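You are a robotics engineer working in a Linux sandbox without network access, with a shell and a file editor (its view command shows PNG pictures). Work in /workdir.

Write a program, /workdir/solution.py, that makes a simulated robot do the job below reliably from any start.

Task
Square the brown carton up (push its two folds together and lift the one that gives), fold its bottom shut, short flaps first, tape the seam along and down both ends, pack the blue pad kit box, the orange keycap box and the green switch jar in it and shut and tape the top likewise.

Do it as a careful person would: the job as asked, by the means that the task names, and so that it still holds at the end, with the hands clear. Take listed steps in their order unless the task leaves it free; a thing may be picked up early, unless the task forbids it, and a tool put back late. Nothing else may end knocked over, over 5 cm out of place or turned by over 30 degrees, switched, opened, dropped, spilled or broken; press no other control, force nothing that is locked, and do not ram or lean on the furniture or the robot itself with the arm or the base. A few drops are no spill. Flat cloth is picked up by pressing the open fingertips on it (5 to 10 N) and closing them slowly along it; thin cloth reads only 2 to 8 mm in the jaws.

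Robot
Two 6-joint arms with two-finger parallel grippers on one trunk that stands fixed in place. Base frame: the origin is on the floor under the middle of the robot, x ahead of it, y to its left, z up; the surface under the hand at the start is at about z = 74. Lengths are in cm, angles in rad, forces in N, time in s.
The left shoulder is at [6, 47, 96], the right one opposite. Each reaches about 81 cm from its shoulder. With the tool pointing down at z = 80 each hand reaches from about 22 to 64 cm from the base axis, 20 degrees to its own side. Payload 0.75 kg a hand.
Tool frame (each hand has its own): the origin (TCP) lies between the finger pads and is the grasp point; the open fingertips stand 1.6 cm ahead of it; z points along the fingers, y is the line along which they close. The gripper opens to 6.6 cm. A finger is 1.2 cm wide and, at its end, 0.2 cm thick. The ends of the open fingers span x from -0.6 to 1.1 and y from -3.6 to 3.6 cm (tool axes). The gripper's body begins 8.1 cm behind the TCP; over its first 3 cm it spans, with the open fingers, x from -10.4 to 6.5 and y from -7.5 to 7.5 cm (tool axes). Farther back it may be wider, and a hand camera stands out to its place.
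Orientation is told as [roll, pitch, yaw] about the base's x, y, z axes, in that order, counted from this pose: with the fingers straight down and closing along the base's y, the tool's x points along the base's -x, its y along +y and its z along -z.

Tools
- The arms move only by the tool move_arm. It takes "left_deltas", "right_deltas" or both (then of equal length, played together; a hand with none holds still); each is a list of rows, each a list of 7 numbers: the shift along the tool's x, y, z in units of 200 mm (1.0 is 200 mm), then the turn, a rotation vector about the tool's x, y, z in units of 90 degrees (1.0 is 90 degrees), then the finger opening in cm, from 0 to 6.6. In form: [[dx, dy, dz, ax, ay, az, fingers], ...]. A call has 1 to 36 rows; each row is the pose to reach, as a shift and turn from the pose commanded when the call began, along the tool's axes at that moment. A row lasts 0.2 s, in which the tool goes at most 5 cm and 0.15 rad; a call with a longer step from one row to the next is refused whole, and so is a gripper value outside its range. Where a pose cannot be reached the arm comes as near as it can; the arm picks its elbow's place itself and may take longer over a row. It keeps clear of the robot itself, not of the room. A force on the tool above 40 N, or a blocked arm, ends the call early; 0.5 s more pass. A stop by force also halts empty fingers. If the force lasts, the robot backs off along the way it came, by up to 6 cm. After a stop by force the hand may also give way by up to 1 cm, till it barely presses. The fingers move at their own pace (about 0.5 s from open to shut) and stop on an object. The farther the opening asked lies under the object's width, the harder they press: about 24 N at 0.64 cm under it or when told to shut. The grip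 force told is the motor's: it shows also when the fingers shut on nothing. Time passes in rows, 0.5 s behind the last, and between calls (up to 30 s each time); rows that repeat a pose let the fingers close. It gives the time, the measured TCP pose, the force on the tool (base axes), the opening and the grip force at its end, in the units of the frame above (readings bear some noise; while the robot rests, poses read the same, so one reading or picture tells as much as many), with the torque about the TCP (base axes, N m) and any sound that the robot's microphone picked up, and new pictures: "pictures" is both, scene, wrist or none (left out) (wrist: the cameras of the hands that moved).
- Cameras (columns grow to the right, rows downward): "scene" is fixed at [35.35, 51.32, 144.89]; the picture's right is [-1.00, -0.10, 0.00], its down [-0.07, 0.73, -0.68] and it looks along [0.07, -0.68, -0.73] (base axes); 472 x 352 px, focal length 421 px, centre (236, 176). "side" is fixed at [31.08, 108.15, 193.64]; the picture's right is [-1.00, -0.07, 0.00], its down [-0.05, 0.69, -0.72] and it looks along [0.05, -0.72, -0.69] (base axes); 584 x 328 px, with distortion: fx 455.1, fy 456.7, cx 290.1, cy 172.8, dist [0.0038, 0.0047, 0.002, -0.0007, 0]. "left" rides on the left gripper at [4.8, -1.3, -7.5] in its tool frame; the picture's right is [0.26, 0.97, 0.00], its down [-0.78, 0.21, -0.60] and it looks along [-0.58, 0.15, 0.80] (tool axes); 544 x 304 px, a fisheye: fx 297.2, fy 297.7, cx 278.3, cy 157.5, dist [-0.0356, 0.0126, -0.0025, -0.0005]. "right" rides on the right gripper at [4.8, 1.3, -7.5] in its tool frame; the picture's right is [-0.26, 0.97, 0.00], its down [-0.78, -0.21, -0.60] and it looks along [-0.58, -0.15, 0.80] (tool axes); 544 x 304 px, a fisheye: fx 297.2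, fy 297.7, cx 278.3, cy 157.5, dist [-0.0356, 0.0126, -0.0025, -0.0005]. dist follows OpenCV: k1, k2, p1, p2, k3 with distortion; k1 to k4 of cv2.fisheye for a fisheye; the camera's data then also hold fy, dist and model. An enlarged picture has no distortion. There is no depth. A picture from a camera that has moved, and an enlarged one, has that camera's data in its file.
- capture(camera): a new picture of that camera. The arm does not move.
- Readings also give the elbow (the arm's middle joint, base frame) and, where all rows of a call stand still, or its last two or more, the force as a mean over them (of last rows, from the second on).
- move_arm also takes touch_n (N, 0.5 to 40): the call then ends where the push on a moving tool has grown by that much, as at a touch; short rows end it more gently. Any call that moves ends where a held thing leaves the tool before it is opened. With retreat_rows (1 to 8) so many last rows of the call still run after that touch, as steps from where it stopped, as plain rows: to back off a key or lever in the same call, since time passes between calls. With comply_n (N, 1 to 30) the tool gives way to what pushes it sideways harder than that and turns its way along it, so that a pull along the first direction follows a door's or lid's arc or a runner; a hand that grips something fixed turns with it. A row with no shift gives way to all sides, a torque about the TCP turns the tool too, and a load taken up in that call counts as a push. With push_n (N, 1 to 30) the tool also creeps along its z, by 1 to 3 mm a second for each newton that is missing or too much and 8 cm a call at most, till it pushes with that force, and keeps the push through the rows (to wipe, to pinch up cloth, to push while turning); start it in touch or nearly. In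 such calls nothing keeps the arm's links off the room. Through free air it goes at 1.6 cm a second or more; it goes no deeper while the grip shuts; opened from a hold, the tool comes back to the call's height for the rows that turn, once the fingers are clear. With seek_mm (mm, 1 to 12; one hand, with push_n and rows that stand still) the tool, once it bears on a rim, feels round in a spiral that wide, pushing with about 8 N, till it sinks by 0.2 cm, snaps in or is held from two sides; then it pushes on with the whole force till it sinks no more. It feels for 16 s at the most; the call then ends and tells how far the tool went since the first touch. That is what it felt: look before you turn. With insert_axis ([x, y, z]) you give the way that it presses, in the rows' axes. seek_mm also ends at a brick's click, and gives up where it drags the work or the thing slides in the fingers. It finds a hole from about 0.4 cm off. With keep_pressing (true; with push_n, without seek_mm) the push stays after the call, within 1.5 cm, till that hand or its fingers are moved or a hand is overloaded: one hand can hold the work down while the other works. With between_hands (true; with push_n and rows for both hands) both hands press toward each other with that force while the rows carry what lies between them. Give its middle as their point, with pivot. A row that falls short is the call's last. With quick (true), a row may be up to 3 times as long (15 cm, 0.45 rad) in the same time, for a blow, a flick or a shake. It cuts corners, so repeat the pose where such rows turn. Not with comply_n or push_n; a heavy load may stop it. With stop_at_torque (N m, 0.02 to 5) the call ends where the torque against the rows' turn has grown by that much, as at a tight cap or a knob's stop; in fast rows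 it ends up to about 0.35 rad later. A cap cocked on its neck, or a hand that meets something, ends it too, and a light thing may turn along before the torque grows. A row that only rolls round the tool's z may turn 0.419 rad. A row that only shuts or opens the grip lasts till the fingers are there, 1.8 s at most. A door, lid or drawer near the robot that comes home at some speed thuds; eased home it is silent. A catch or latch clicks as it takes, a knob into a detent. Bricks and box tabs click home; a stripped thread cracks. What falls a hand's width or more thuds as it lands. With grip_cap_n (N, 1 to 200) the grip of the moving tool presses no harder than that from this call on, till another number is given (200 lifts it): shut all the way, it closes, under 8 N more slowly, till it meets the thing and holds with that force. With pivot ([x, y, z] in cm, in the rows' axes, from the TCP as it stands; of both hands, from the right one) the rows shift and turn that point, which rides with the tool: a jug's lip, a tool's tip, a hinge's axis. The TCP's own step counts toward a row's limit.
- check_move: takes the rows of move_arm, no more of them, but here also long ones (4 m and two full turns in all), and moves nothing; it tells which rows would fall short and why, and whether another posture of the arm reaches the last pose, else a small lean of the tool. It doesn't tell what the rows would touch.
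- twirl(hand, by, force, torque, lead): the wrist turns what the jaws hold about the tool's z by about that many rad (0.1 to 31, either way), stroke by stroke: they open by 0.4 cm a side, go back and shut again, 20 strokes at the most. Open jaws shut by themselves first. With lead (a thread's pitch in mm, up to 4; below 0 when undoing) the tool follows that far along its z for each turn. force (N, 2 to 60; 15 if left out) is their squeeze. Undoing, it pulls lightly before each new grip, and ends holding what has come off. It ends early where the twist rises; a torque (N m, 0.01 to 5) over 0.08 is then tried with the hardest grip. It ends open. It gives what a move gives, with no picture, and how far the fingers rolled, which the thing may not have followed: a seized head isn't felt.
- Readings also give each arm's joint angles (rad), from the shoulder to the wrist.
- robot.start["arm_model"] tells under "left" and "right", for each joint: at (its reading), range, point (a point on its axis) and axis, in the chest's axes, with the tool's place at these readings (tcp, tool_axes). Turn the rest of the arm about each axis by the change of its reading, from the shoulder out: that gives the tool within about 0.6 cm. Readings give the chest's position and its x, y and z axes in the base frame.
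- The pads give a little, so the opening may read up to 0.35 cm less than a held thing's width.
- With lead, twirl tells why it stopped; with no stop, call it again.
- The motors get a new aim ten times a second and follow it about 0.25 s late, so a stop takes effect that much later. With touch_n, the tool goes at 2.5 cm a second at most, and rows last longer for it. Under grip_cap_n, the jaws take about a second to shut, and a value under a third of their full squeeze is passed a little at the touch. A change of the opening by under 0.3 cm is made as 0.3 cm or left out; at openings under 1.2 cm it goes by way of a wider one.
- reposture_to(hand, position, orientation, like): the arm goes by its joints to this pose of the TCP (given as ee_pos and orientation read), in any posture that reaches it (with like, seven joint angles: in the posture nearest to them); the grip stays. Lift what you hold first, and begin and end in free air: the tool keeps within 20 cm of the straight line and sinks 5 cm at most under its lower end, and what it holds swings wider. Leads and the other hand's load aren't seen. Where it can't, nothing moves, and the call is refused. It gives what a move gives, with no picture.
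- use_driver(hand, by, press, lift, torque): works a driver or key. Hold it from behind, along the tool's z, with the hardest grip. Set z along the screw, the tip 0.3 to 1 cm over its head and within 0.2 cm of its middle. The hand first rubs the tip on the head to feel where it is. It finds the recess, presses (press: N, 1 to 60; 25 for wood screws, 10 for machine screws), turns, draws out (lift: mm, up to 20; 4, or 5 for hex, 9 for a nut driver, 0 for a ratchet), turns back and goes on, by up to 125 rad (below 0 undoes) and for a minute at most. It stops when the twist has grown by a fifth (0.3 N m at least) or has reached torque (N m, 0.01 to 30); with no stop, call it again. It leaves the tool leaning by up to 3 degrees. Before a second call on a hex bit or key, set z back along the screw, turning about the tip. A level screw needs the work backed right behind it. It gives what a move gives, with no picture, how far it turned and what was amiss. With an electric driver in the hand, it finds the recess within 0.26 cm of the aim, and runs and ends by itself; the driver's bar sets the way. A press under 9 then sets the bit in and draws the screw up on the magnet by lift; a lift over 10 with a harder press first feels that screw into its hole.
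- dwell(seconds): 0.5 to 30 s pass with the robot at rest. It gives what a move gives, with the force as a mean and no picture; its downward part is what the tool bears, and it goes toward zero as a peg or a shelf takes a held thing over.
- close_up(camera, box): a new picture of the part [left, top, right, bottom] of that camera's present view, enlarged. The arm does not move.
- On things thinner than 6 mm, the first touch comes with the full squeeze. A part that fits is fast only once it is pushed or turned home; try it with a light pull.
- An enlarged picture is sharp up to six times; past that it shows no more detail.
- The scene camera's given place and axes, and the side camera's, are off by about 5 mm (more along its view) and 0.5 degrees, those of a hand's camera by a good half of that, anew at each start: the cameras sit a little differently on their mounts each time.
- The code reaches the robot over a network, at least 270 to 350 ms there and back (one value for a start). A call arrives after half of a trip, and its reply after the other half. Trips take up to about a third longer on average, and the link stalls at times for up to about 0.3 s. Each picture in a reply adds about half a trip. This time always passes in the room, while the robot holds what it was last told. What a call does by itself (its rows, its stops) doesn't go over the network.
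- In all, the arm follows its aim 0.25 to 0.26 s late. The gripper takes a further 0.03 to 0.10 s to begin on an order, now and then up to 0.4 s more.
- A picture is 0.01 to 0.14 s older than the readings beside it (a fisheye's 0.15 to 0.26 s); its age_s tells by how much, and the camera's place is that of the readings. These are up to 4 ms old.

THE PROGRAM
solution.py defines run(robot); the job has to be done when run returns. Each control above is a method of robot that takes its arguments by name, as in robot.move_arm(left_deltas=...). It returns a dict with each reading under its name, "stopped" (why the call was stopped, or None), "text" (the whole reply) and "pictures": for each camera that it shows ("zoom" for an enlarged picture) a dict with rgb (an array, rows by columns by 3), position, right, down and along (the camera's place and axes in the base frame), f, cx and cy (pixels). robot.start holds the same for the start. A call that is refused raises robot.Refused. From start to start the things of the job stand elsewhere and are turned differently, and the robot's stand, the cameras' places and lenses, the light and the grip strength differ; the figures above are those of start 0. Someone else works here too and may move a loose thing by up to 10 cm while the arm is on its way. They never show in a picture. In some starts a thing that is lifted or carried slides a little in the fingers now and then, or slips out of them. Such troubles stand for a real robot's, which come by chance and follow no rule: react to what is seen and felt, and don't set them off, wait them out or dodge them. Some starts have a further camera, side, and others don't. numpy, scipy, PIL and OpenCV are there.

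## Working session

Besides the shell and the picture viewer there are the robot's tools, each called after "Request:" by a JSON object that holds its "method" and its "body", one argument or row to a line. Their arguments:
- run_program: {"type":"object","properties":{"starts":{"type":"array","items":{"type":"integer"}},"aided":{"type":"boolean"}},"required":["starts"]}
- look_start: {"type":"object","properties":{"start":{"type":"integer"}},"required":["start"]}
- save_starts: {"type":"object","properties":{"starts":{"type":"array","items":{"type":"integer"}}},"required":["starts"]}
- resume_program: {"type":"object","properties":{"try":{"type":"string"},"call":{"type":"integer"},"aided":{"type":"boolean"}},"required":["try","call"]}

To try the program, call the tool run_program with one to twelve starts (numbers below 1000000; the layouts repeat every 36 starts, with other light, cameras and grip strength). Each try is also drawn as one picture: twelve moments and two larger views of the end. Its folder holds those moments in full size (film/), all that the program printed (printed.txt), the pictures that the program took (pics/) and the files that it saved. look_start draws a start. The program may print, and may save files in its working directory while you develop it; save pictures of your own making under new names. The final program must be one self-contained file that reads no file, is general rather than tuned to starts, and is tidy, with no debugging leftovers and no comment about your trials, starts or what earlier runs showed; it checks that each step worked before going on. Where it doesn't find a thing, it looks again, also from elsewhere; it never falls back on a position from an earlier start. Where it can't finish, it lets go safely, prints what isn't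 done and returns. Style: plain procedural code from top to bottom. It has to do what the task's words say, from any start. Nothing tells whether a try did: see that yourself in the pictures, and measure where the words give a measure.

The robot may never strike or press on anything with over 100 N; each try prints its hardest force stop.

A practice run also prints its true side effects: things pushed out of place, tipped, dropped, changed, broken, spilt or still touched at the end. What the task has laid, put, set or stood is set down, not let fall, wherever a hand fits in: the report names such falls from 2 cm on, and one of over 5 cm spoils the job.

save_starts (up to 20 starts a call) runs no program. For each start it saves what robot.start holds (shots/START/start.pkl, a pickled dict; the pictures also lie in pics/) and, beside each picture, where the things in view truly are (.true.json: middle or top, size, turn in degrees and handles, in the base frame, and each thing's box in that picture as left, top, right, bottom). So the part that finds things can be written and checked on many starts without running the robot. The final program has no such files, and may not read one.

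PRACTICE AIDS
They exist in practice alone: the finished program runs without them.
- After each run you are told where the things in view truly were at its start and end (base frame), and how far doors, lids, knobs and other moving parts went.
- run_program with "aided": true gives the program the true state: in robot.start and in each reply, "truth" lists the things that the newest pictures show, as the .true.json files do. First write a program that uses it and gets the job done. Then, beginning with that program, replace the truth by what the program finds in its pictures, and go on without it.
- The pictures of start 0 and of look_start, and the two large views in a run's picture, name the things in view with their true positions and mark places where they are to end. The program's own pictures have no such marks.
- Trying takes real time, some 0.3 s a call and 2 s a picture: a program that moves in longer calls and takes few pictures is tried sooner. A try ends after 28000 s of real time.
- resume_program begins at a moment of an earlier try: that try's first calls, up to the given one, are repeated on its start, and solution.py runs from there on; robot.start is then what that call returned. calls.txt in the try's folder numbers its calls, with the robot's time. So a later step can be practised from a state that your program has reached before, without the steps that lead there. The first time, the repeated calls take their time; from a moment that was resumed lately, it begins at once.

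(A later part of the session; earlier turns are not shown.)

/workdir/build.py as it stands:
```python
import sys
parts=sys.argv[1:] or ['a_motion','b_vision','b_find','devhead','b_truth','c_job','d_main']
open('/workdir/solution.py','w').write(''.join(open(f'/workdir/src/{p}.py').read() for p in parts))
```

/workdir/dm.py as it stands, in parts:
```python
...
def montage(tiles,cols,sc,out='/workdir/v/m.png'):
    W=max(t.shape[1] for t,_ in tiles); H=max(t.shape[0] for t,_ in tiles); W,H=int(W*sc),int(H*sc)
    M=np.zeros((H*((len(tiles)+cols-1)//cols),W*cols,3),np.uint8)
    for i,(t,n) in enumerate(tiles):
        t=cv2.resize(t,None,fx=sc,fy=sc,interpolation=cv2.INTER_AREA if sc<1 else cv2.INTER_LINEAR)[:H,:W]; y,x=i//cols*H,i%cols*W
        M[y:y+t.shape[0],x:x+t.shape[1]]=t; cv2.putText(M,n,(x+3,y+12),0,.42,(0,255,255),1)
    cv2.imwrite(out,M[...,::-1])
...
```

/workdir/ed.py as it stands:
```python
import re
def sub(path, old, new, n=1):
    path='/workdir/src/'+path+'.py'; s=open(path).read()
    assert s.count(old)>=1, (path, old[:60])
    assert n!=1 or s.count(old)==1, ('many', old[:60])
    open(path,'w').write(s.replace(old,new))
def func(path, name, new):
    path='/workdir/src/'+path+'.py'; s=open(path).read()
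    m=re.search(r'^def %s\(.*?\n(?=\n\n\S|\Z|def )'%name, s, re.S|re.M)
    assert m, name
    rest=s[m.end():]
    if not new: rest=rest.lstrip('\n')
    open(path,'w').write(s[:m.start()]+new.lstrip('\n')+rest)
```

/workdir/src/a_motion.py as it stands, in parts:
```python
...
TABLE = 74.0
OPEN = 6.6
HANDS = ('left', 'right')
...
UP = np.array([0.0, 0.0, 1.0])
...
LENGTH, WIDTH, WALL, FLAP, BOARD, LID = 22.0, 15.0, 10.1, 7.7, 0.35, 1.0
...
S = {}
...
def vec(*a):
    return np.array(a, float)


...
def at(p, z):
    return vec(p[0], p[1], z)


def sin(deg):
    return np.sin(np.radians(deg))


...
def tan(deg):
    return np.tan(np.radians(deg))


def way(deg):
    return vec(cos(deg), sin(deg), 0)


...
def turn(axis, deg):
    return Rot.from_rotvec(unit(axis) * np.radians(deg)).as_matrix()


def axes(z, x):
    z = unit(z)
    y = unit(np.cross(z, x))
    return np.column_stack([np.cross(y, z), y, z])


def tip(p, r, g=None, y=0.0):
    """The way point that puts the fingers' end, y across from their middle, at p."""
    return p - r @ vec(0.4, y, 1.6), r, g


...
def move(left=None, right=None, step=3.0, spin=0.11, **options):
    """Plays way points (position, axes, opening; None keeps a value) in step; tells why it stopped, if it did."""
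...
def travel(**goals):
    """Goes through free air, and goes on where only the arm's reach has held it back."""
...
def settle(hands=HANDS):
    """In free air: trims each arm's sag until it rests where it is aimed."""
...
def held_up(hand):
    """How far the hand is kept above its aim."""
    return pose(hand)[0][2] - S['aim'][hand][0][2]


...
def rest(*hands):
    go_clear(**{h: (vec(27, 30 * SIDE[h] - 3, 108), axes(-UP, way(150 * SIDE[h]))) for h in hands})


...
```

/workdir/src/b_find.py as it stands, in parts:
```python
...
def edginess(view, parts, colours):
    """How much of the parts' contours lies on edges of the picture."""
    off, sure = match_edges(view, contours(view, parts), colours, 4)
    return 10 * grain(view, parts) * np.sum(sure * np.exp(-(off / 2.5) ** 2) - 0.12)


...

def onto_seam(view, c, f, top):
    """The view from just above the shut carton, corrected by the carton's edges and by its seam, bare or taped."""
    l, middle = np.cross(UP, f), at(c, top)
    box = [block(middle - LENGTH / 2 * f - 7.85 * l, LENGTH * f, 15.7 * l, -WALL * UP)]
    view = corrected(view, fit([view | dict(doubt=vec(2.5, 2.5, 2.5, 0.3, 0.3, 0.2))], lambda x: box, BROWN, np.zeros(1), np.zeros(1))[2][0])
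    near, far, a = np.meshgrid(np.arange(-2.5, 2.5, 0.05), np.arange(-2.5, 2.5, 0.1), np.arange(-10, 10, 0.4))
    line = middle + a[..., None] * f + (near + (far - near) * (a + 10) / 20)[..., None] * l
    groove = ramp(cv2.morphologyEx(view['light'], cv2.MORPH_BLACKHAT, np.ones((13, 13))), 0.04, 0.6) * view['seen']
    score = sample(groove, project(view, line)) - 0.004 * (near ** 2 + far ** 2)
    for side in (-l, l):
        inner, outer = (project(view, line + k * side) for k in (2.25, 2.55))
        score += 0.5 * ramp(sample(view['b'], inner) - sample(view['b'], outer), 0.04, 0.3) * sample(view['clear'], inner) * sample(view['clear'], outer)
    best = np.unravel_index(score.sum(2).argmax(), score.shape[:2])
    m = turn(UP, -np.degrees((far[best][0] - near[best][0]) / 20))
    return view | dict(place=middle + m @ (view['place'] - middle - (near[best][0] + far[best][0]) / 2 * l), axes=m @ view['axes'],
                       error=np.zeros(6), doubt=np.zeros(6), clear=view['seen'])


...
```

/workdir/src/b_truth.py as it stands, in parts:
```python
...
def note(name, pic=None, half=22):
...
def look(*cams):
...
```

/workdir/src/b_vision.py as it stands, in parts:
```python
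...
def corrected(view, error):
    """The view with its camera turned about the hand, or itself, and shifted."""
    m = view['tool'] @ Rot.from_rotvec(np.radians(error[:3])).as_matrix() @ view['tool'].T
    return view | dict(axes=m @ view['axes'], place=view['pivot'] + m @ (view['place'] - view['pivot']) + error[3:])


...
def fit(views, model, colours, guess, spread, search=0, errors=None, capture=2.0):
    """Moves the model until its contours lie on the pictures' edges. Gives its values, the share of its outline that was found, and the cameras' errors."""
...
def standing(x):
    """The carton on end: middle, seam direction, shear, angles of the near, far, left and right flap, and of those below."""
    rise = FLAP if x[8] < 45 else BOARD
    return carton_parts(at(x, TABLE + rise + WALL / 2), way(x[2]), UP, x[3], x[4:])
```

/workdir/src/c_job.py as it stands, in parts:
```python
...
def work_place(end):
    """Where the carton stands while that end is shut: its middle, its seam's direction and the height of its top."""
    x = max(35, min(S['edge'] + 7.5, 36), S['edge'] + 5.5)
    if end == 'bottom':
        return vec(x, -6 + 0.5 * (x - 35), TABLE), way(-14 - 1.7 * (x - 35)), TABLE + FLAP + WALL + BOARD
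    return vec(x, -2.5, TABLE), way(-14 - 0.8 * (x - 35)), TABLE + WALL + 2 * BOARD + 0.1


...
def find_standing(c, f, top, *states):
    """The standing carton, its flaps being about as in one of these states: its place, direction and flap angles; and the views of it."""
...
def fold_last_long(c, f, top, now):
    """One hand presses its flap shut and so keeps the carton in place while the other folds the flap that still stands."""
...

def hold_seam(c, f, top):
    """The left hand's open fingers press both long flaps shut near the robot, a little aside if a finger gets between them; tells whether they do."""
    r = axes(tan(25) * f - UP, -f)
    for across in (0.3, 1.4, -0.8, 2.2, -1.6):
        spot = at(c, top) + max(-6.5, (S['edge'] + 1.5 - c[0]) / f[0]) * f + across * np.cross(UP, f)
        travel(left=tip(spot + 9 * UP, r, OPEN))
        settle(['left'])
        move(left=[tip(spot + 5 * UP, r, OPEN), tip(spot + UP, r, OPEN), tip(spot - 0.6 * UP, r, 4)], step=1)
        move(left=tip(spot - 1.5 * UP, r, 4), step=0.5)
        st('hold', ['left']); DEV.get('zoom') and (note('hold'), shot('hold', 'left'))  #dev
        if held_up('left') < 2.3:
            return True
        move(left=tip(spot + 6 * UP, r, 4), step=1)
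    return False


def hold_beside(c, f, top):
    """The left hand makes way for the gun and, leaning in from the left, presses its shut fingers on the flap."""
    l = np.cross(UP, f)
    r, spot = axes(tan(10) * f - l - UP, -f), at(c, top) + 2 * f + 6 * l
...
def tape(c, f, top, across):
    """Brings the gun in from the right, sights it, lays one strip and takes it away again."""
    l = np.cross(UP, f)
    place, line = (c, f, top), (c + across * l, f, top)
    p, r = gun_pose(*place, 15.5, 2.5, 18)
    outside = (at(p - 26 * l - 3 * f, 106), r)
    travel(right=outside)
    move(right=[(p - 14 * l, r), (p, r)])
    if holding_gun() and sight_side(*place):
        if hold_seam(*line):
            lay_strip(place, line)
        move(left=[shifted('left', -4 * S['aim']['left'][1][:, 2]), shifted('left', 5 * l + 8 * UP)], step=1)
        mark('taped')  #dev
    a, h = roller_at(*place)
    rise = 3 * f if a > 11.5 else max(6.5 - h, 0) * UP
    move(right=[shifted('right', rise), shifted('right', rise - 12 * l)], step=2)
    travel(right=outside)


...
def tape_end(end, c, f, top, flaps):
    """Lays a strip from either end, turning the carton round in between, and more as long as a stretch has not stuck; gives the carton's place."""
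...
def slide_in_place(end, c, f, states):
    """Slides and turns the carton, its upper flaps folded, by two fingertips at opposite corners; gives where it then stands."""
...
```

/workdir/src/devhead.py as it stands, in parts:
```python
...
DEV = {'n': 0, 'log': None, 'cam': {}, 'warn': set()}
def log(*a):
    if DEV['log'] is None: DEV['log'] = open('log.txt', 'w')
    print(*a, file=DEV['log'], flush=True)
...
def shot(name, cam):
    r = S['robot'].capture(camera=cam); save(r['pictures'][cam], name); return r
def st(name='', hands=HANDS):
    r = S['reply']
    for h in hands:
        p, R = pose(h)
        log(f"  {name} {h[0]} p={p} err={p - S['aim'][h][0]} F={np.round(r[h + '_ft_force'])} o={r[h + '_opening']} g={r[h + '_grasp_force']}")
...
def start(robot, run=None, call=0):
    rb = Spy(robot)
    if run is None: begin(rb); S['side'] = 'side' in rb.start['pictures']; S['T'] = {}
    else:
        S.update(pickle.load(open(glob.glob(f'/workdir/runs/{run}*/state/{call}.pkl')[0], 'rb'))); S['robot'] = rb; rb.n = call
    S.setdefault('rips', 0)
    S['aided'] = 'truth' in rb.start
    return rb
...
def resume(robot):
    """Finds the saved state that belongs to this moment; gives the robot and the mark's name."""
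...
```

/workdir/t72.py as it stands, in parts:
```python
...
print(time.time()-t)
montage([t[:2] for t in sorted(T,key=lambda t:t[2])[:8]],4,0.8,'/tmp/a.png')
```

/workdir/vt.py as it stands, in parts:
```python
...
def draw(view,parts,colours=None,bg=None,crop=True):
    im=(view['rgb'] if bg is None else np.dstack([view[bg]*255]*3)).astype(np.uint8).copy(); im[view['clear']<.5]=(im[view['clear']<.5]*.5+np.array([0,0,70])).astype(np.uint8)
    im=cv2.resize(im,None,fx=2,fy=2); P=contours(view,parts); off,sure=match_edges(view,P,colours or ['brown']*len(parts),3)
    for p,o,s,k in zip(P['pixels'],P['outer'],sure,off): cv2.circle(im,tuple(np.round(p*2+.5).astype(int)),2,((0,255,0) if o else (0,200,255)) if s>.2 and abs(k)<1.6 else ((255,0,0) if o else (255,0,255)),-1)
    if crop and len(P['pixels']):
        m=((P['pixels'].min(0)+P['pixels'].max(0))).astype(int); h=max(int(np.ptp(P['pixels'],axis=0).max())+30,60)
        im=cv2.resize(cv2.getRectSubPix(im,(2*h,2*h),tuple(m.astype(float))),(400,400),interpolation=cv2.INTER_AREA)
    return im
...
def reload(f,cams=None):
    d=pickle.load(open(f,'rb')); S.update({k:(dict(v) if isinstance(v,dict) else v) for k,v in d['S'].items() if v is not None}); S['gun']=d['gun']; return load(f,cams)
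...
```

View /tmp/sheet.png

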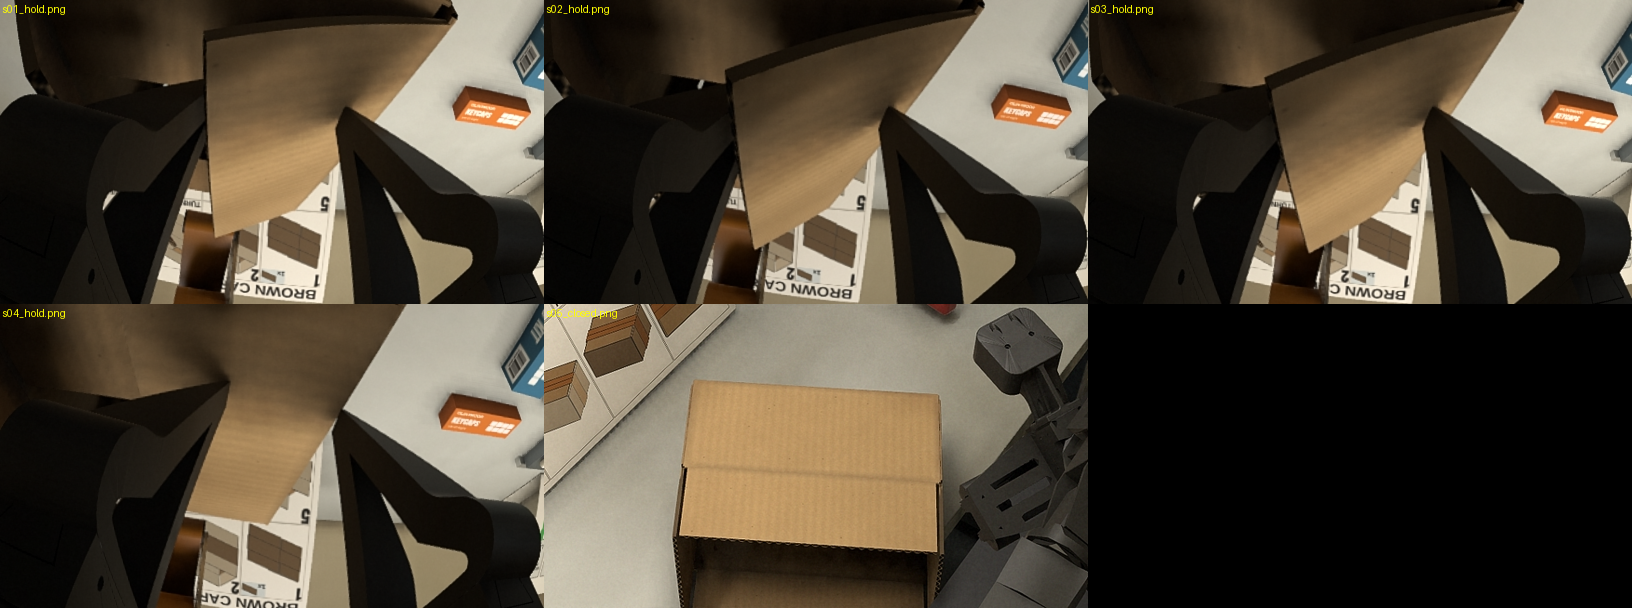

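```bash
cd /workdir && cat > src/t_x.py <<'E'


def hover_look(c, f, top, across, height, x):
    r = axes(tan(25) * f - UP, -f)
    spot = at(c, top) + max(-6.5, (S['edge'] + 1.5 - c[0]) / f[0]) * f + across * np.cross(UP, f)
    travel(left=tip(spot + height * UP, r, OPEN))
    settle(['left'])
    look('left')


def run(robot):
    found = resume(robot)
    DEV['zoom'] = 1
    try:
        x = S['carton']; end = 'bottom' if x[8] < 45 else 'top'
        rest('left', 'right')
        for across, height in ((0, 12), (0, 9), (0, 7), (-1.5, 9), (1.5, 9)):
            hover_look(at(x, TABLE), way(x[2]), work_place(end)[2], across, height, x)
        log('END', S['flaws'])
    except Exception as trouble:
        import traceback; log('FAILED', trouble if isinstance(trouble, Failed) else traceback.format_exc()[-900:])
E
python3 build.py a_motion b_vision b_find devhead b_truth c_job t_x; grep "== ready" runs/090_start{199,205,204,197}/log.txt | head -20
```

```text
runs/090_start199/log.txt:== ready call 327 t=483
runs/090_start199/log.txt:== ready call 550 t=831
runs/090_start199/log.txt:== ready call 1023 t=1516
runs/090_start199/log.txt:== ready call 1273 t=1902
runs/090_start205/log.txt:== ready call 322 t=483
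runs/090_start205/log.txt:== ready call 550 t=846
runs/090_start205/log.txt:== ready call 979 t=1487
runs/090_start205/log.txt:== ready call 1258 t=1921
runs/090_start204/log.txt:== ready call 451 t=734
runs/090_start204/log.txt:== ready call 749 t=1201
runs/090_start204/log.txt:== ready call 1446 t=2258
runs/090_start204/log.txt:== ready call 1623 t=2543
runs/090_start204/log.txt:== ready call 1802 t=2833
runs/090_start204/log.txt:== ready call 2006 t=3161
runs/090_start204/log.txt:== ready call 2222 t=3506
runs/090_start204/log.txt:== ready call 2401 t=3796
runs/090_start204/log.txt:== ready call 2638 t=4177
runs/090_start197/log.txt:== ready call 313 t=480
runs/090_start197/log.txt:== ready call 525 t=810
runs/090_start197/log.txt:== ready call 1007 t=1533
```

Request:
{"method": "resume_program", "body": {
  "try": "090_start202",
  "call": 552,
  "aided": true
}}

```text
start 202: the program ran to its end; ended at 892 s after 31 calls; force stops 0; side effects: none; picture: runs/093_start202/film.png
truly, at the start (base frame, cm): brown carton middle [38.0, -5.5, 74.2], turned -104.0 degrees; blue pad kit box middle [33.1, 16.5, 75.9], turned -94.0 degrees; brown carton inside top [33.7, -4.5, 81.8], turned -104.0 degrees; orange keycap box middle [45.2, 17.8, 75.3], turned 76.0 degrees; green switch jar middle [55.1, 12.4, 76.2], turned -73.0 degrees; brown carton back wall middle [34.4, -20.1, 75.1], turned to 178.0 degrees (shut 90.0, open 0.0); brown carton back bottom flap middle [25.8, -18.0, 75.1], turned to 0.0 degrees (shut 90.0, open 0.0); brown carton back top flap middle [43.1, -22.2, 75.1], turned to 0.0 degrees (shut 90.0, open 0.0); brown carton front bottom flap middle [29.4, -3.4, 74.2], turned to 0.0 degrees (shut 90.0, open 0.0);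 brown carton left wall middle [38.8, -2.1, 74.8], turned to 2.0 degrees (shut 90.0, open 0.0); brown carton left bottom flap middle [30.6, -0.1, 74.8], turned to 0.0 degrees (shut 90.0, open 0.0); brown carton front top flap middle [46.6, -7.6, 74.2], turned to 0.0 degrees (shut 90.0, open 0.0); brown carton left top flap middle [47.1, -4.1, 74.8], turned to 0.0 degrees (shut 90.0, open 0.0); leaflet middle [66.8, -19.0, 87.3], turned -92.0 degrees; green plug middle [43.4, 43.5, 74.5], turned -90.0 degrees; green cable middle [33.8, 48.5, 74.3]
truly, at the end (base frame, cm): brown carton middle [37.0, 1.0, 86.6], turned 162.0 degrees; blue pad kit box middle [34.3, 25.6, 75.9], turned -1.0 degrees; brown carton inside top [34.6, -6.3, 91.1], turned 162.0 degrees; orange keycap box middle [49.2, 24.0, 75.3], turned 89.0 degrees; green switch jar middle [42.2, 35.3, 76.3], turned -43.0 degrees; brown carton front bottom flap middle [36.1, -1.7, 94.2], turned to 48.7 degrees (shut 90.0, open 0.0); brown carton right bottom flap middle [27.6, -4.0, 91.3], turned to 90.7 degrees (shut 90.0, open 0.0); brown carton back bottom flap middle [33.0, -10.9, 94.3], turned to 47.2 degrees (shut 90.0, open 0.0); brown carton right wall middle [23.9, -2.8, 86.6], turned to 89.9 degrees (shut 90.0, open 0.0); brown carton left bottom flap middle [41.6, -8.6, 91.5], turned to 86.9 degrees (shut 90.0, open 0.0); brown carton back wall middle [32.2, -13.6, 86.6], turned to 90.1 degrees (shut 90.0, open 0.0); brown carton left wall middle [45.2, -9.8, 86.6], turned to 89.9 degrees (shut 90.0, open 0.0); brown carton right top flap middle [23.9, -2.8, 78.2], turned to -0.1 degrees (shut 90.0, open 0.0); brown carton front top flap middle [37.0, 1.0, 77.8], turned to 0.1 degrees (shut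 90.0, open 0.0); brown carton back top flap middle [32.2, -13.5, 77.8], turned to 1.7 degrees (shut 90.0, open 0.0); brown carton left top flap middle [45.2, -9.8, 78.2], turned to 0.0 degrees (shut 90.0, open 0.0)
truly, parts that move: brown carton back wall turns from 90 (shut) to 0 (open) degrees: 178 at the start, 90.1 to 178 on the way, 90.1 at the end; brown carton back bottom flap turns from 90 (shut) to 0 (open) degrees: 0 at the start, 0 to 47.2 on the way, 47.2 at the end; brown carton back top flap turns from 90 (shut) to 0 (open) degrees: 0 at the start, 0 to 1.7 on the way, 1.7 at the end; brown carton front bottom flap turns from 90 (shut) to 0 (open) degrees: 0 at the start, 0 to 48.7 on the way, 48.7 at the end; brown carton left wall turns from 90 (shut) to 0 (open) degrees: 2 at the start, 2 to 89.9 on the way, 89.9 at the end; brown carton left bottom flap turns from 90 (shut) to 0 (open) degrees: 0 at the start, 0 to 86.9 on the way, 86.9 at the end; brown carton front top flap turns from 90 (shut) to 0 (open) degrees: 0 at the start, 0 to 0.1 on the way, 0.1 at the end; brown carton left top flap turns from 90 (shut) to 0 (open) degrees: 0 at the start, 0 to 0 on the way, 0 at the end
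```

Request:
{"method": "resume_program", "body": {
  "try": "090_start199",
  "call": 327,
  "aided": true
}}

```text
start 199: the program ran to its end; ended at 516 s after 30 calls; force stops 0; side effects: none; picture: runs/094_start199/film.png
truly, at the start (base frame, cm): brown carton middle [48.2, -4.4, 74.2], turned -87.0 degrees; blue pad kit box middle [47.6, 16.2, 75.9], turned 89.0 degrees; brown carton inside top [43.8, -4.7, 81.8], turned -87.0 degrees; orange keycap box middle [57.3, 15.6, 75.3], turned 97.0 degrees; green switch jar middle [66.1, 15.2, 76.2], turned -113.0 degrees; brown carton back bottom flap middle [40.2, -19.9, 75.1], turned to 0.0 degrees (shut 90.0, open 0.0); brown carton front bottom flap middle [39.4, -4.9, 74.2], turned to 0.0 degrees (shut 90.0, open 0.0); brown carton left bottom flap middle [39.5, -1.4, 74.8], turned to 0.0 degrees (shut 90.0, open 0.0); brown carton back wall middle [49.1, -19.4, 75.1], turned to 178.0 degrees (shut 90.0, open 0.0); brown carton left wall middle [48.0, -0.9, 74.8], turned to 2.0 degrees (shut 90.0, open 0.0); brown carton back top flap middle [57.9, -18.9, 75.1], turned to 0.0 degrees (shut 90.0, open 0.0); brown carton front top flap middle [57.1, -3.9, 74.2], turned to 0.0 degrees (shut 90.0, open 0.0); brown carton left top flap middle [56.5, -0.4, 74.8], turned to 0.0 degrees (shut 90.0, open 0.0); green plug middle [53.4, 48.5, 74.5], turned -90.0 degrees
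truly, at the end (base frame, cm): brown carton middle [42.8, 3.4, 86.6], turned 156.0 degrees; blue pad kit box middle [44.6, 26.8, 75.9], turned 178.0 degrees; brown carton inside top [39.7, -3.6, 91.1], turned 156.0 degrees; orange keycap box middle [57.1, 30.4, 75.3], turned -86.0 degrees; green switch jar middle [49.0, 37.5, 76.3], turned -111.0 degrees; brown carton front bottom flap middle [41.7, 1.1, 94.5], turned to 42.6 degrees (shut 90.0, open 0.0); brown carton right bottom flap middle [32.6, -0.6, 91.4], turned to 88.6 degrees (shut 90.0, open 0.0); brown carton back bottom flap middle [37.2, -7.8, 94.3], turned to 48.3 degrees (shut 90.0, open 0.0); brown carton right wall middle [29.1, 1.1, 86.6], turned to 87.6 degrees (shut 90.0, open 0.0); brown carton left bottom flap middle [46.2, -6.3, 91.4], turned to 88.5 degrees (shut 90.0, open 0.0); brown carton back wall middle [36.0, -10.4, 86.6], turned to 92.4 degrees (shut 90.0, open 0.0); brown carton left wall middle [49.6, -8.0, 86.6], turned to 87.6 degrees (shut 90.0, open 0.0); brown carton right top flap middle [29.2, 1.1, 78.2], turned to -0.0 degrees (shut 90.0, open 0.0); brown carton front top flap middle [42.8, 3.5, 77.8], turned to -0.9 degrees (shut 90.0, open 0.0); brown carton back top flap middle [36.1, -10.2, 77.8], turned to 2.0 degrees (shut 90.0, open 0.0); brown carton left top flap middle [49.6, -8.0, 78.2], turned to 0.0 degrees (shut 90.0, open 0.0)
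truly, parts that move: brown carton back bottom flap turns from 90 (shut) to 0 (open) degrees: 0 at the start, -2.6 to 90.3 on the way, 48.3 at the end; brown carton front bottom flap turns from 90 (shut) to 0 (open) degrees: 0 at the start, -3.7 to 82.3 on the way, 42.6 at the end; brown carton left bottom flap turns from 90 (shut) to 0 (open) degrees: 0 at the start, 0 to 150.2 on the way, 88.5 at the end; brown carton back wall turns from 90 (shut) to 0 (open) degrees: 178 at the start, 45 to 178 on the way, 92.4 at the end; brown carton left wall turns from 90 (shut) to 0 (open) degrees: 2 at the start, 2 to 135 on the way, 87.6 at the end; brown carton back top flap turns from 90 (shut) to 0 (open) degrees: 0 at the start, -1.8 to 2 on the way, 2 at the end; brown carton front top flap turns from 90 (shut) to 0 (open) degrees: 0 at the start, -0.9 to 3.4 on the way, -0.9 at the end; brown carton left top flap turns from 90 (shut) to 0 (open) degrees: 0 at the start, 0 to 0 on the way, 0 at the end
```

```bash
cd /workdir && export OMP_NUM_THREADS=1 OPENBLAS_NUM_THREADS=1 && cat > t73.py <<'E'
from vt import *
T=[]
for fn in sorted(glob.glob('/workdir/runs/09[34]*/data/*_hover_look.pkl')):
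    d=reload(fn); x=d['args']['x']; v=d['views'][0]; l=way(x[2]+90); carton=standing(x)
    view=v|dict(doubt=vec(4,4,4,1.2,1.2,0.8),clear=v['seen']); col=['any']*12
    t=time.time()
    starts=[np.r_[v['error'][:3]+vec(a,b,0),s*l] for a in (-4,0,4) for b in (-5,0,5) for s in (-1.5,0,1.5)]
    fits=[fit([view],lambda x:carton,col,np.zeros(1),np.zeros(1),0,s,1.6) for s in starts]
    sc=[(1+f[1])*edginess(corrected(view,f[2][0]),carton,col) for f in fits]
    o=np.argsort(sc)[::-1]; b=fits[o[0]]
    print(d['tag'][:7],d['args']['across'],d['args']['height'],round(b[1],2),b[2][0],'l=%.1f'%(b[2][0][3:]@l),[(round(sc[i]),round(fits[i][2][0][3:]@l,1)) for i in o[:5]],round(time.time()-t,1))
    T.append((draw(corrected(view,b[2][0]),carton,col,crop=False),d['tag'][:7]))
montage(T,3,0.38,'/tmp/a.png')
E
python3 t73.py | sed 's/np.float64//g'
```

```text
202 01_ 0 12 0.78 [-3.9 -0.  -3.   0.1  0.7  0.3] l=0.7 [(153, (0.7)), (151, (0.7)), (145, (0.8)), (131, (0.9)), (120, (0.6))] 1.9
202 02_ 0 9 0.86 [-3.6  0.1 -1.8  0.5  0.7  0.3] l=0.8 [(159, (0.8)), (154, (0.9)), (152, (1.0)), (152, (0.7)), (120, (0.7))] 1.8
202 03_ 0 7 0.85 [-4.  -0.2 -1.8  0.4  0.6  0.3] l=0.7 [(170, (0.7)), (154, (0.8)), (137, (1.0)), (134, (1.0)), (132, (0.8))] 2.3
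202 04_ -1.5 9 0.88 [-3.9  0.3 -2.2  0.5  0.6  0.4] l=0.7 [(197, (0.7)), (195, (0.8)), (187, (0.9)), (179, (1.0)), (128, (0.8))] 1.7
202 05_ 1.5 9 0.8 [-4.   0.6 -2.2  0.5  0.6  0.3] l=0.7 [(125, (0.7)), (119, (0.8)), (119, (0.7)), (113, (1.0)), (111, (0.9))] 2.1
199 01_ 0 12 0.9 [ 3.1  1.5 -3.9 -0.3  0.   0.2] l=-0.1 [(177, (-0.1)), (149, (-0.1)), (128, (0.4)), (124, (-0.7)), (122, (-0.6))] 2.5
199 02_ 0 9 0.89 [ 2.7  1.7 -4.3 -0.2 -0.   0.2] l=-0.1 [(175, (-0.1)), (173, (-0.1)), (147, (-0.3)), (120, (0.3)), (92, (0.0))] 2.9
199 03_ 0 7 0.82 [ 2.6  1.5 -4.3 -0.2  0.   0.1] l=-0.0 [(144, (-0.0)), (135, (-0.0)), (120, (0.0)), (107, (0.1)), (101, (0.5))] 2.5
199 04_ -1.5 9 0.86 [ 2.6  1.8 -4.2 -0.2  0.1  0.2] l=0.0 [(168, (0.0)), (167, (0.0)), (160, (-0.0)), (150, (0.2)), (136, (0.2))] 1.9
199 05_ 1.5 9 0.92 [ 2.6  1.5 -4.3 -0.2 -0.1  0.2] l=-0.1 [(148, (-0.1)), (147, (-0.1)), (128, (-0.5)), (122, (0.4)), (106, (-0.3))] 2.7
```

View /tmp/a.png

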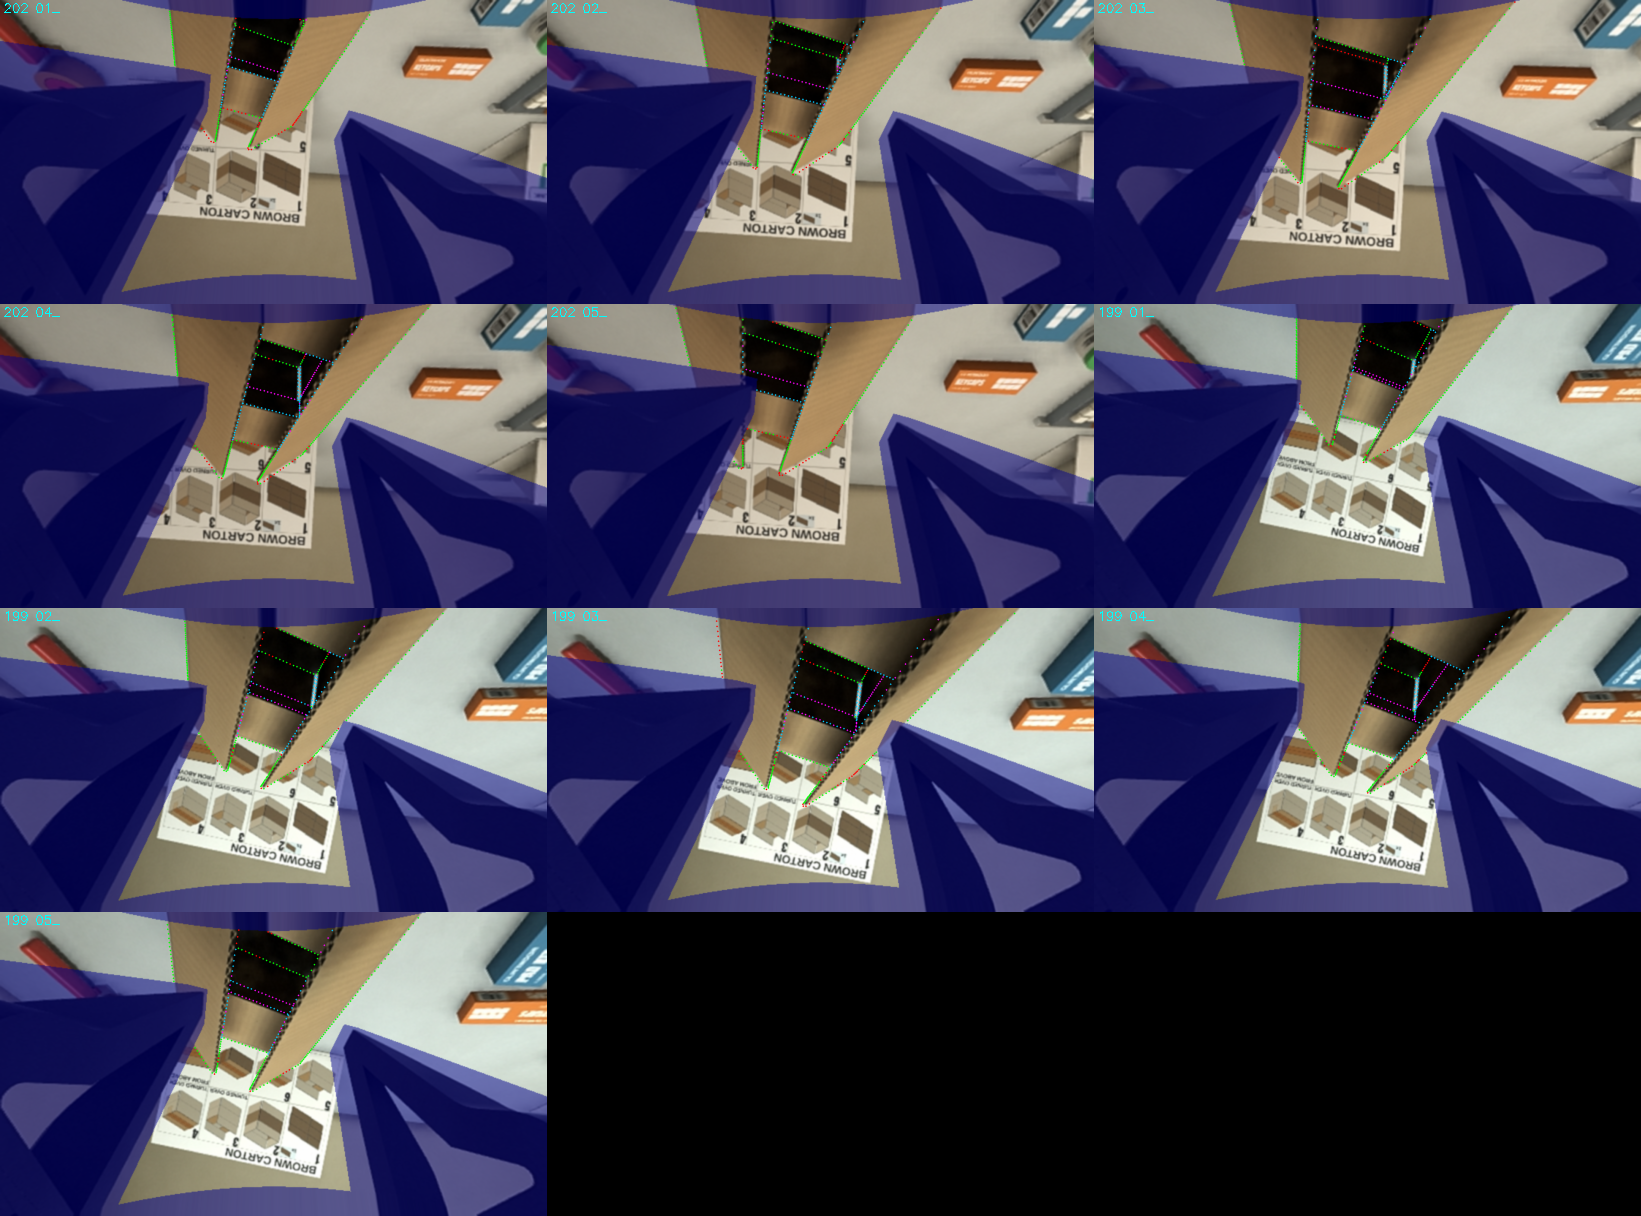

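```bash
cd /workdir && export OMP_NUM_THREADS=1 OPENBLAS_NUM_THREADS=1 && cat > /tmp/e.py <<'E'
from ed import *
func('c_job','hold_seam','''
def hold_seam(c, f, top):
    """The left hand's open fingers, sighted astride the gap, press both long flaps shut near the robot; tells whether neither has got between them."""
    l, r, flaps = np.cross(UP, f), axes(tan(25) * f - UP, -f), S['carton'][6:8]
    spot = at(c, top) + max(-6.5, (S['edge'] + 1.5 - c[0]) / f[0]) * f
    travel(left=tip(spot + 9 * UP, r, OPEN))
    settle(['left'])
    if min(flaps) < 80:
        error = hand_error(*look('left'), standing(S['carton']), l)
        log('     hand error', error, flaps)  #dev
        spot, r = spot - (error[3:] @ l) * l, r @ turn(vec(1, 0, 0), -error[0])
    astride = spot + FLAP / 2 * (sin(flaps[1]) - sin(flaps[0])) * l
    move(left=tip(astride + 7.5 * UP, r, OPEN), step=1)
    settle(['left'])
    move(left=[tip(astride + 4 * UP, r, OPEN), tip(spot + UP + 0.2 * l, r, OPEN), tip(spot - 0.6 * UP + 0.3 * l, r, 4)], step=1)
    move(left=tip(spot - 1.5 * UP + 0.3 * l, r, 4), step=0.5)
    st('hold', ['left']); DEV.get('zoom') and (note('hold'), shot('hold', 'left'))  #dev
    return held_up('left') < 2.3
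''')
sub('c_job','if hold_seam(*line):','if hold_seam(*place):')
sub('b_find','''def onto_seam(view''','''def hand_error(view, carton, l):
    """How the hand is truly turned and shifted, by its close view along the carton's half open flaps; not at all where the view does not tell."""
    view, edges = view | dict(doubt=vec(4, 4, 4, 1.2, 1.2, 0.8), clear=view['seen']), ['any'] * 12
    starts = [np.r_[view['error'][:3] + vec(x, y, 0), shift * l] for x in (-4, 0, 4) for y in (-5, 0, 5) for shift in (-1.5, 0, 1.5)]
    fits = [fit([view], lambda x: carton, edges, np.zeros(1), np.zeros(1), 0, start, 1.6) for start in starts]
    _, share, errors = max(fits, key=lambda found: (1 + found[1]) * edginess(corrected(view, found[2][0]), carton, edges))
    log('     hand share', round(share, 2))  #dev
    return errors[0] * (share > 0.5)


def onto_seam(view''')
E
PYTHONPATH=. python3 /tmp/e.py; cat > src/t_x.py <<'E'


def run(robot):
    found = resume(robot) if 'truth' in robot.start and robot.start['clock'] > 470 else None
    DEV['zoom'] = 1
    try:
        if found:
            x = S['carton']; end = 'bottom' if x[8] < 45 else 'top'
            tape_end(end, at(x, TABLE), way(x[2]), work_place(end)[2], x[4:8])
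        else:
            robot.start['pictures'] = {h: robot.capture(camera=h)['pictures'][h] for h in HANDS + ('side',)}
            start(robot); S['edge'] = 33; DEV['flaps'] = 1
            c, f, top = work_place('bottom')
            c, f, flaps, _ = find_standing(c + vec(0, 4, 0), f, top, vec(85, 85, 30, 0))
            c, f, flaps, _ = find_standing(c, f, top, vec(85, 85, 30, 0))
            fold_last_long(c, f, top, flaps[2:])
            c, f, flaps, _ = find_standing(c, f, top, vec(85, 85, 50, 50))
            slide_in_place('bottom', c, f, [flaps])
        log('END', S['flaws'])
    except Exception as trouble:
        import traceback; log('FAILED', trouble if isinstance(trouble, Failed) else traceback.format_exc()[-900:])
E
python3 build.py a_motion b_vision b_find devhead b_truth c_job t_x
```

```text
(no output)
```

Request:
{"method": "resume_program", "body": {
  "try": "090_start202",
  "call": 552,
  "aided": true
}}

```text
start 202: the program ran to its end; ended at 1491 s after 410 calls; force stops 0; side effects: none; picture: runs/095_start202/film.png
truly, at the start (base frame, cm): brown carton middle [38.0, -5.5, 74.2], turned -104.0 degrees; blue pad kit box middle [33.1, 16.5, 75.9], turned -94.0 degrees; brown carton inside top [33.7, -4.5, 81.8], turned -104.0 degrees; orange keycap box middle [45.2, 17.8, 75.3], turned 76.0 degrees; green switch jar middle [55.1, 12.4, 76.2], turned -73.0 degrees; brown carton back wall middle [34.4, -20.1, 75.1], turned to 178.0 degrees (shut 90.0, open 0.0); brown carton back bottom flap middle [25.8, -18.0, 75.1], turned to 0.0 degrees (shut 90.0, open 0.0); brown carton back top flap middle [43.1, -22.2, 75.1], turned to 0.0 degrees (shut 90.0, open 0.0); brown carton front bottom flap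 middle [29.4, -3.4, 74.2], turned to 0.0 degrees (shut 90.0, open 0.0); brown carton left wall middle [38.8, -2.1, 74.8], turned to 2.0 degrees (shut 90.0, open 0.0); brown carton left bottom flap middle [30.6, -0.1, 74.8], turned to 0.0 degrees (shut 90.0, open 0.0); brown carton front top flap middle [46.6, -7.6, 74.2], turned to 0.0 degrees (shut 90.0, open 0.0); brown carton left top flap middle [47.1, -4.1, 74.8], turned to 0.0 degrees (shut 90.0, open 0.0); leaflet middle [66.8, -19.0, 87.3], turned -92.0 degrees; green plug middle [43.4, 43.5, 74.5], turned -90.0 degrees; green cable middle [33.8, 48.5, 74.3]
truly, at the end (base frame, cm): brown carton middle [34.3, -13.8, 86.6], turned -10.0 degrees; blue pad kit box middle [34.3, 25.6, 75.9], turned -1.0 degrees; brown carton inside top [35.6, -6.2, 91.1], turned -10.0 degrees; orange keycap box middle [49.2, 24.0, 75.3], turned 89.0 degrees; green switch jar middle [42.2, 35.3, 76.3], turned -43.0 degrees; brown carton left bottom flap middle [28.4, -5.0, 91.3], turned to 90.0 degrees (shut 90.0, open 0.0); brown carton right bottom flap middle [42.9, -7.4, 91.3], turned to 90.6 degrees (shut 90.0, open 0.0); brown carton left wall middle [24.6, -4.3, 86.6], turned to 89.6 degrees (shut 90.0, open 0.0); brown carton right wall middle [46.7, -8.1, 86.6], turned to 89.6 degrees (shut 90.0, open 0.0); brown carton back bottom flap middle [36.4, -2.4, 91.7], turned to 90.3 degrees (shut 90.0, open 0.0); brown carton front bottom flap middle [35.0, -10.0, 91.7], turned to 90.3 degrees (shut 90.0, open 0.0); brown carton back wall middle [37.0, 1.4, 86.6], turned to 90.4 degrees (shut 90.0, open 0.0); brown carton left top flap middle [24.6, -4.3, 78.2], turned to 0.0 degrees (shut 90.0, open 0.0); leaflet middle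 [67.0, -18.9, 87.3], turned -91.0 degrees; brown carton right top flap middle [46.7, -8.1, 78.2], turned to -0.1 degrees (shut 90.0, open 0.0); brown carton back top flap middle [37.0, 1.3, 77.8], turned to 1.2 degrees (shut 90.0, open 0.0)
truly, parts that move: brown carton back wall turns from 90 (shut) to 0 (open) degrees: 178 at the start, 90.1 to 178 on the way, 90.4 at the end; brown carton back bottom flap turns from 90 (shut) to 0 (open) degrees: 0 at the start, 0 to 90.4 on the way, 90.3 at the end; brown carton back top flap turns from 90 (shut) to 0 (open) degrees: 0 at the start, -1 to 2.8 on the way, 1.2 at the end; brown carton front bottom flap turns from 90 (shut) to 0 (open) degrees: 0 at the start, 0 to 90.4 on the way, 90.3 at the end; brown carton left wall turns from 90 (shut) to 0 (open) degrees: 2 at the start, 2 to 89.9 on the way, 89.6 at the end; brown carton left bottom flap turns from 90 (shut) to 0 (open) degrees: 0 at the start, 0 to 90.6 on the way, 90 at the end; brown carton front top flap turns from 90 (shut) to 0 (open) degrees: 0 at the start, -2 to 1.9 on the way, -0.4 at the end; brown carton left top flap turns from 90 (shut) to 0 (open) degrees: 0 at the start, 0 to 0 on the way, 0 at the end
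```

Request:
{"method": "resume_program", "body": {
  "try": "089_start199",
  "call": 283,
  "aided": true
}}

```text
start 199: the program ran to its end; ended at 816 s after 293 calls; force stops 0; side effects: none; picture: runs/096_start199/film.png
truly, at the start (base frame, cm): brown carton middle [48.2, -4.4, 74.2], turned -87.0 degrees; blue pad kit box middle [47.6, 16.2, 75.9], turned 89.0 degrees; brown carton inside top [43.8, -4.7, 81.8], turned -87.0 degrees; orange keycap box middle [57.3, 15.6, 75.3], turned 97.0 degrees; green switch jar middle [66.1, 15.2, 76.2], turned -113.0 degrees; brown carton back bottom flap middle [40.2, -19.9, 75.1], turned to 0.0 degrees (shut 90.0, open 0.0); brown carton front bottom flap middle [39.4, -4.9, 74.2], turned to 0.0 degrees (shut 90.0, open 0.0); brown carton left bottom flap middle [39.5, -1.4, 74.8], turned to 0.0 degrees (shut 90.0, open 0.0); brown carton back wall middle [49.1, -19.4, 75.1], turned to 178.0 degrees (shut 90.0, open 0.0); brown carton left wall middle [48.0, -0.9, 74.8], turned to 2.0 degrees (shut 90.0, open 0.0); brown carton back top flap middle [57.9, -18.9, 75.1], turned to 0.0 degrees (shut 90.0, open 0.0); brown carton front top flap middle [57.1, -3.9, 74.2], turned to 0.0 degrees (shut 90.0, open 0.0); brown carton left top flap middle [56.5, -0.4, 74.8], turned to 0.0 degrees (shut 90.0, open 0.0); green plug middle [53.4, 48.5, 74.5], turned -90.0 degrees
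truly, at the end (base frame, cm): brown carton middle [40.2, 2.1, 86.6], turned 165.0 degrees; blue pad kit box middle [44.6, 25.9, 75.9], turned 178.0 degrees; orange keycap box middle [56.0, 30.8, 75.3], turned -42.0 degrees; green switch jar middle [44.2, 35.6, 76.3], turned -81.0 degrees; brown carton back bottom flap middle [36.4, -9.6, 94.0], turned to 53.2 degrees (shut 90.0, open 0.0); brown carton right bottom flap middle [30.8, -3.5, 91.4], turned to 89.6 degrees (shut 90.0, open 0.0); brown carton front bottom flap middle [39.5, -0.7, 94.1], turned to 50.5 degrees (shut 90.0, open 0.0); brown carton back wall middle [35.6, -12.6, 86.6], turned to 92.6 degrees (shut 90.0, open 0.0); brown carton right wall middle [27.1, -2.3, 86.6], turned to 87.4 degrees (shut 90.0, open 0.0); brown carton left bottom flap middle [45.1, -7.0, 91.4], turned to 89.1 degrees (shut 90.0, open 0.0); brown carton left wall middle [48.7, -8.1, 86.6], turned to 87.4 degrees (shut 90.0, open 0.0); brown carton right top flap middle [27.1, -2.3, 78.2], turned to -0.0 degrees (shut 90.0, open 0.0); brown carton back top flap middle [35.7, -12.4, 77.8], turned to 2.3 degrees (shut 90.0, open 0.0); brown carton front top flap middle [40.2, 2.0, 77.8], turned to 0.8 degrees (shut 90.0, open 0.0)
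truly, parts that move: brown carton back bottom flap turns from 90 (shut) to 0 (open) degrees: 0 at the start, -14.8 to 90.3 on the way, 53.2 at the end; brown carton front bottom flap turns from 90 (shut) to 0 (open) degrees: 0 at the start, 0 to 90.3 on the way, 50.5 at the end; brown carton left bottom flap turns from 90 (shut) to 0 (open) degrees: 0 at the start, 0 to 90 on the way, 89.1 at the end; brown carton back wall turns from 90 (shut) to 0 (open) degrees: 178 at the start, 91.4 to 178 on the way, 92.6 at the end; brown carton left wall turns from 90 (shut) to 0 (open) degrees: 2 at the start, 2 to 88.6 on the way, 87.4 at the end; brown carton back top flap turns from 90 (shut) to 0 (open) degrees: 0 at the start, -4.1 to 19 on the way, 2.3 at the end; brown carton front top flap turns from 90 (shut) to 0 (open) degrees: 0 at the start, -4.9 to 6 on the way, 0.8 at the end; brown carton left top flap turns from 90 (shut) to 0 (open) degrees: 0 at the start, 0 to 0 on the way, -0 at the end
```

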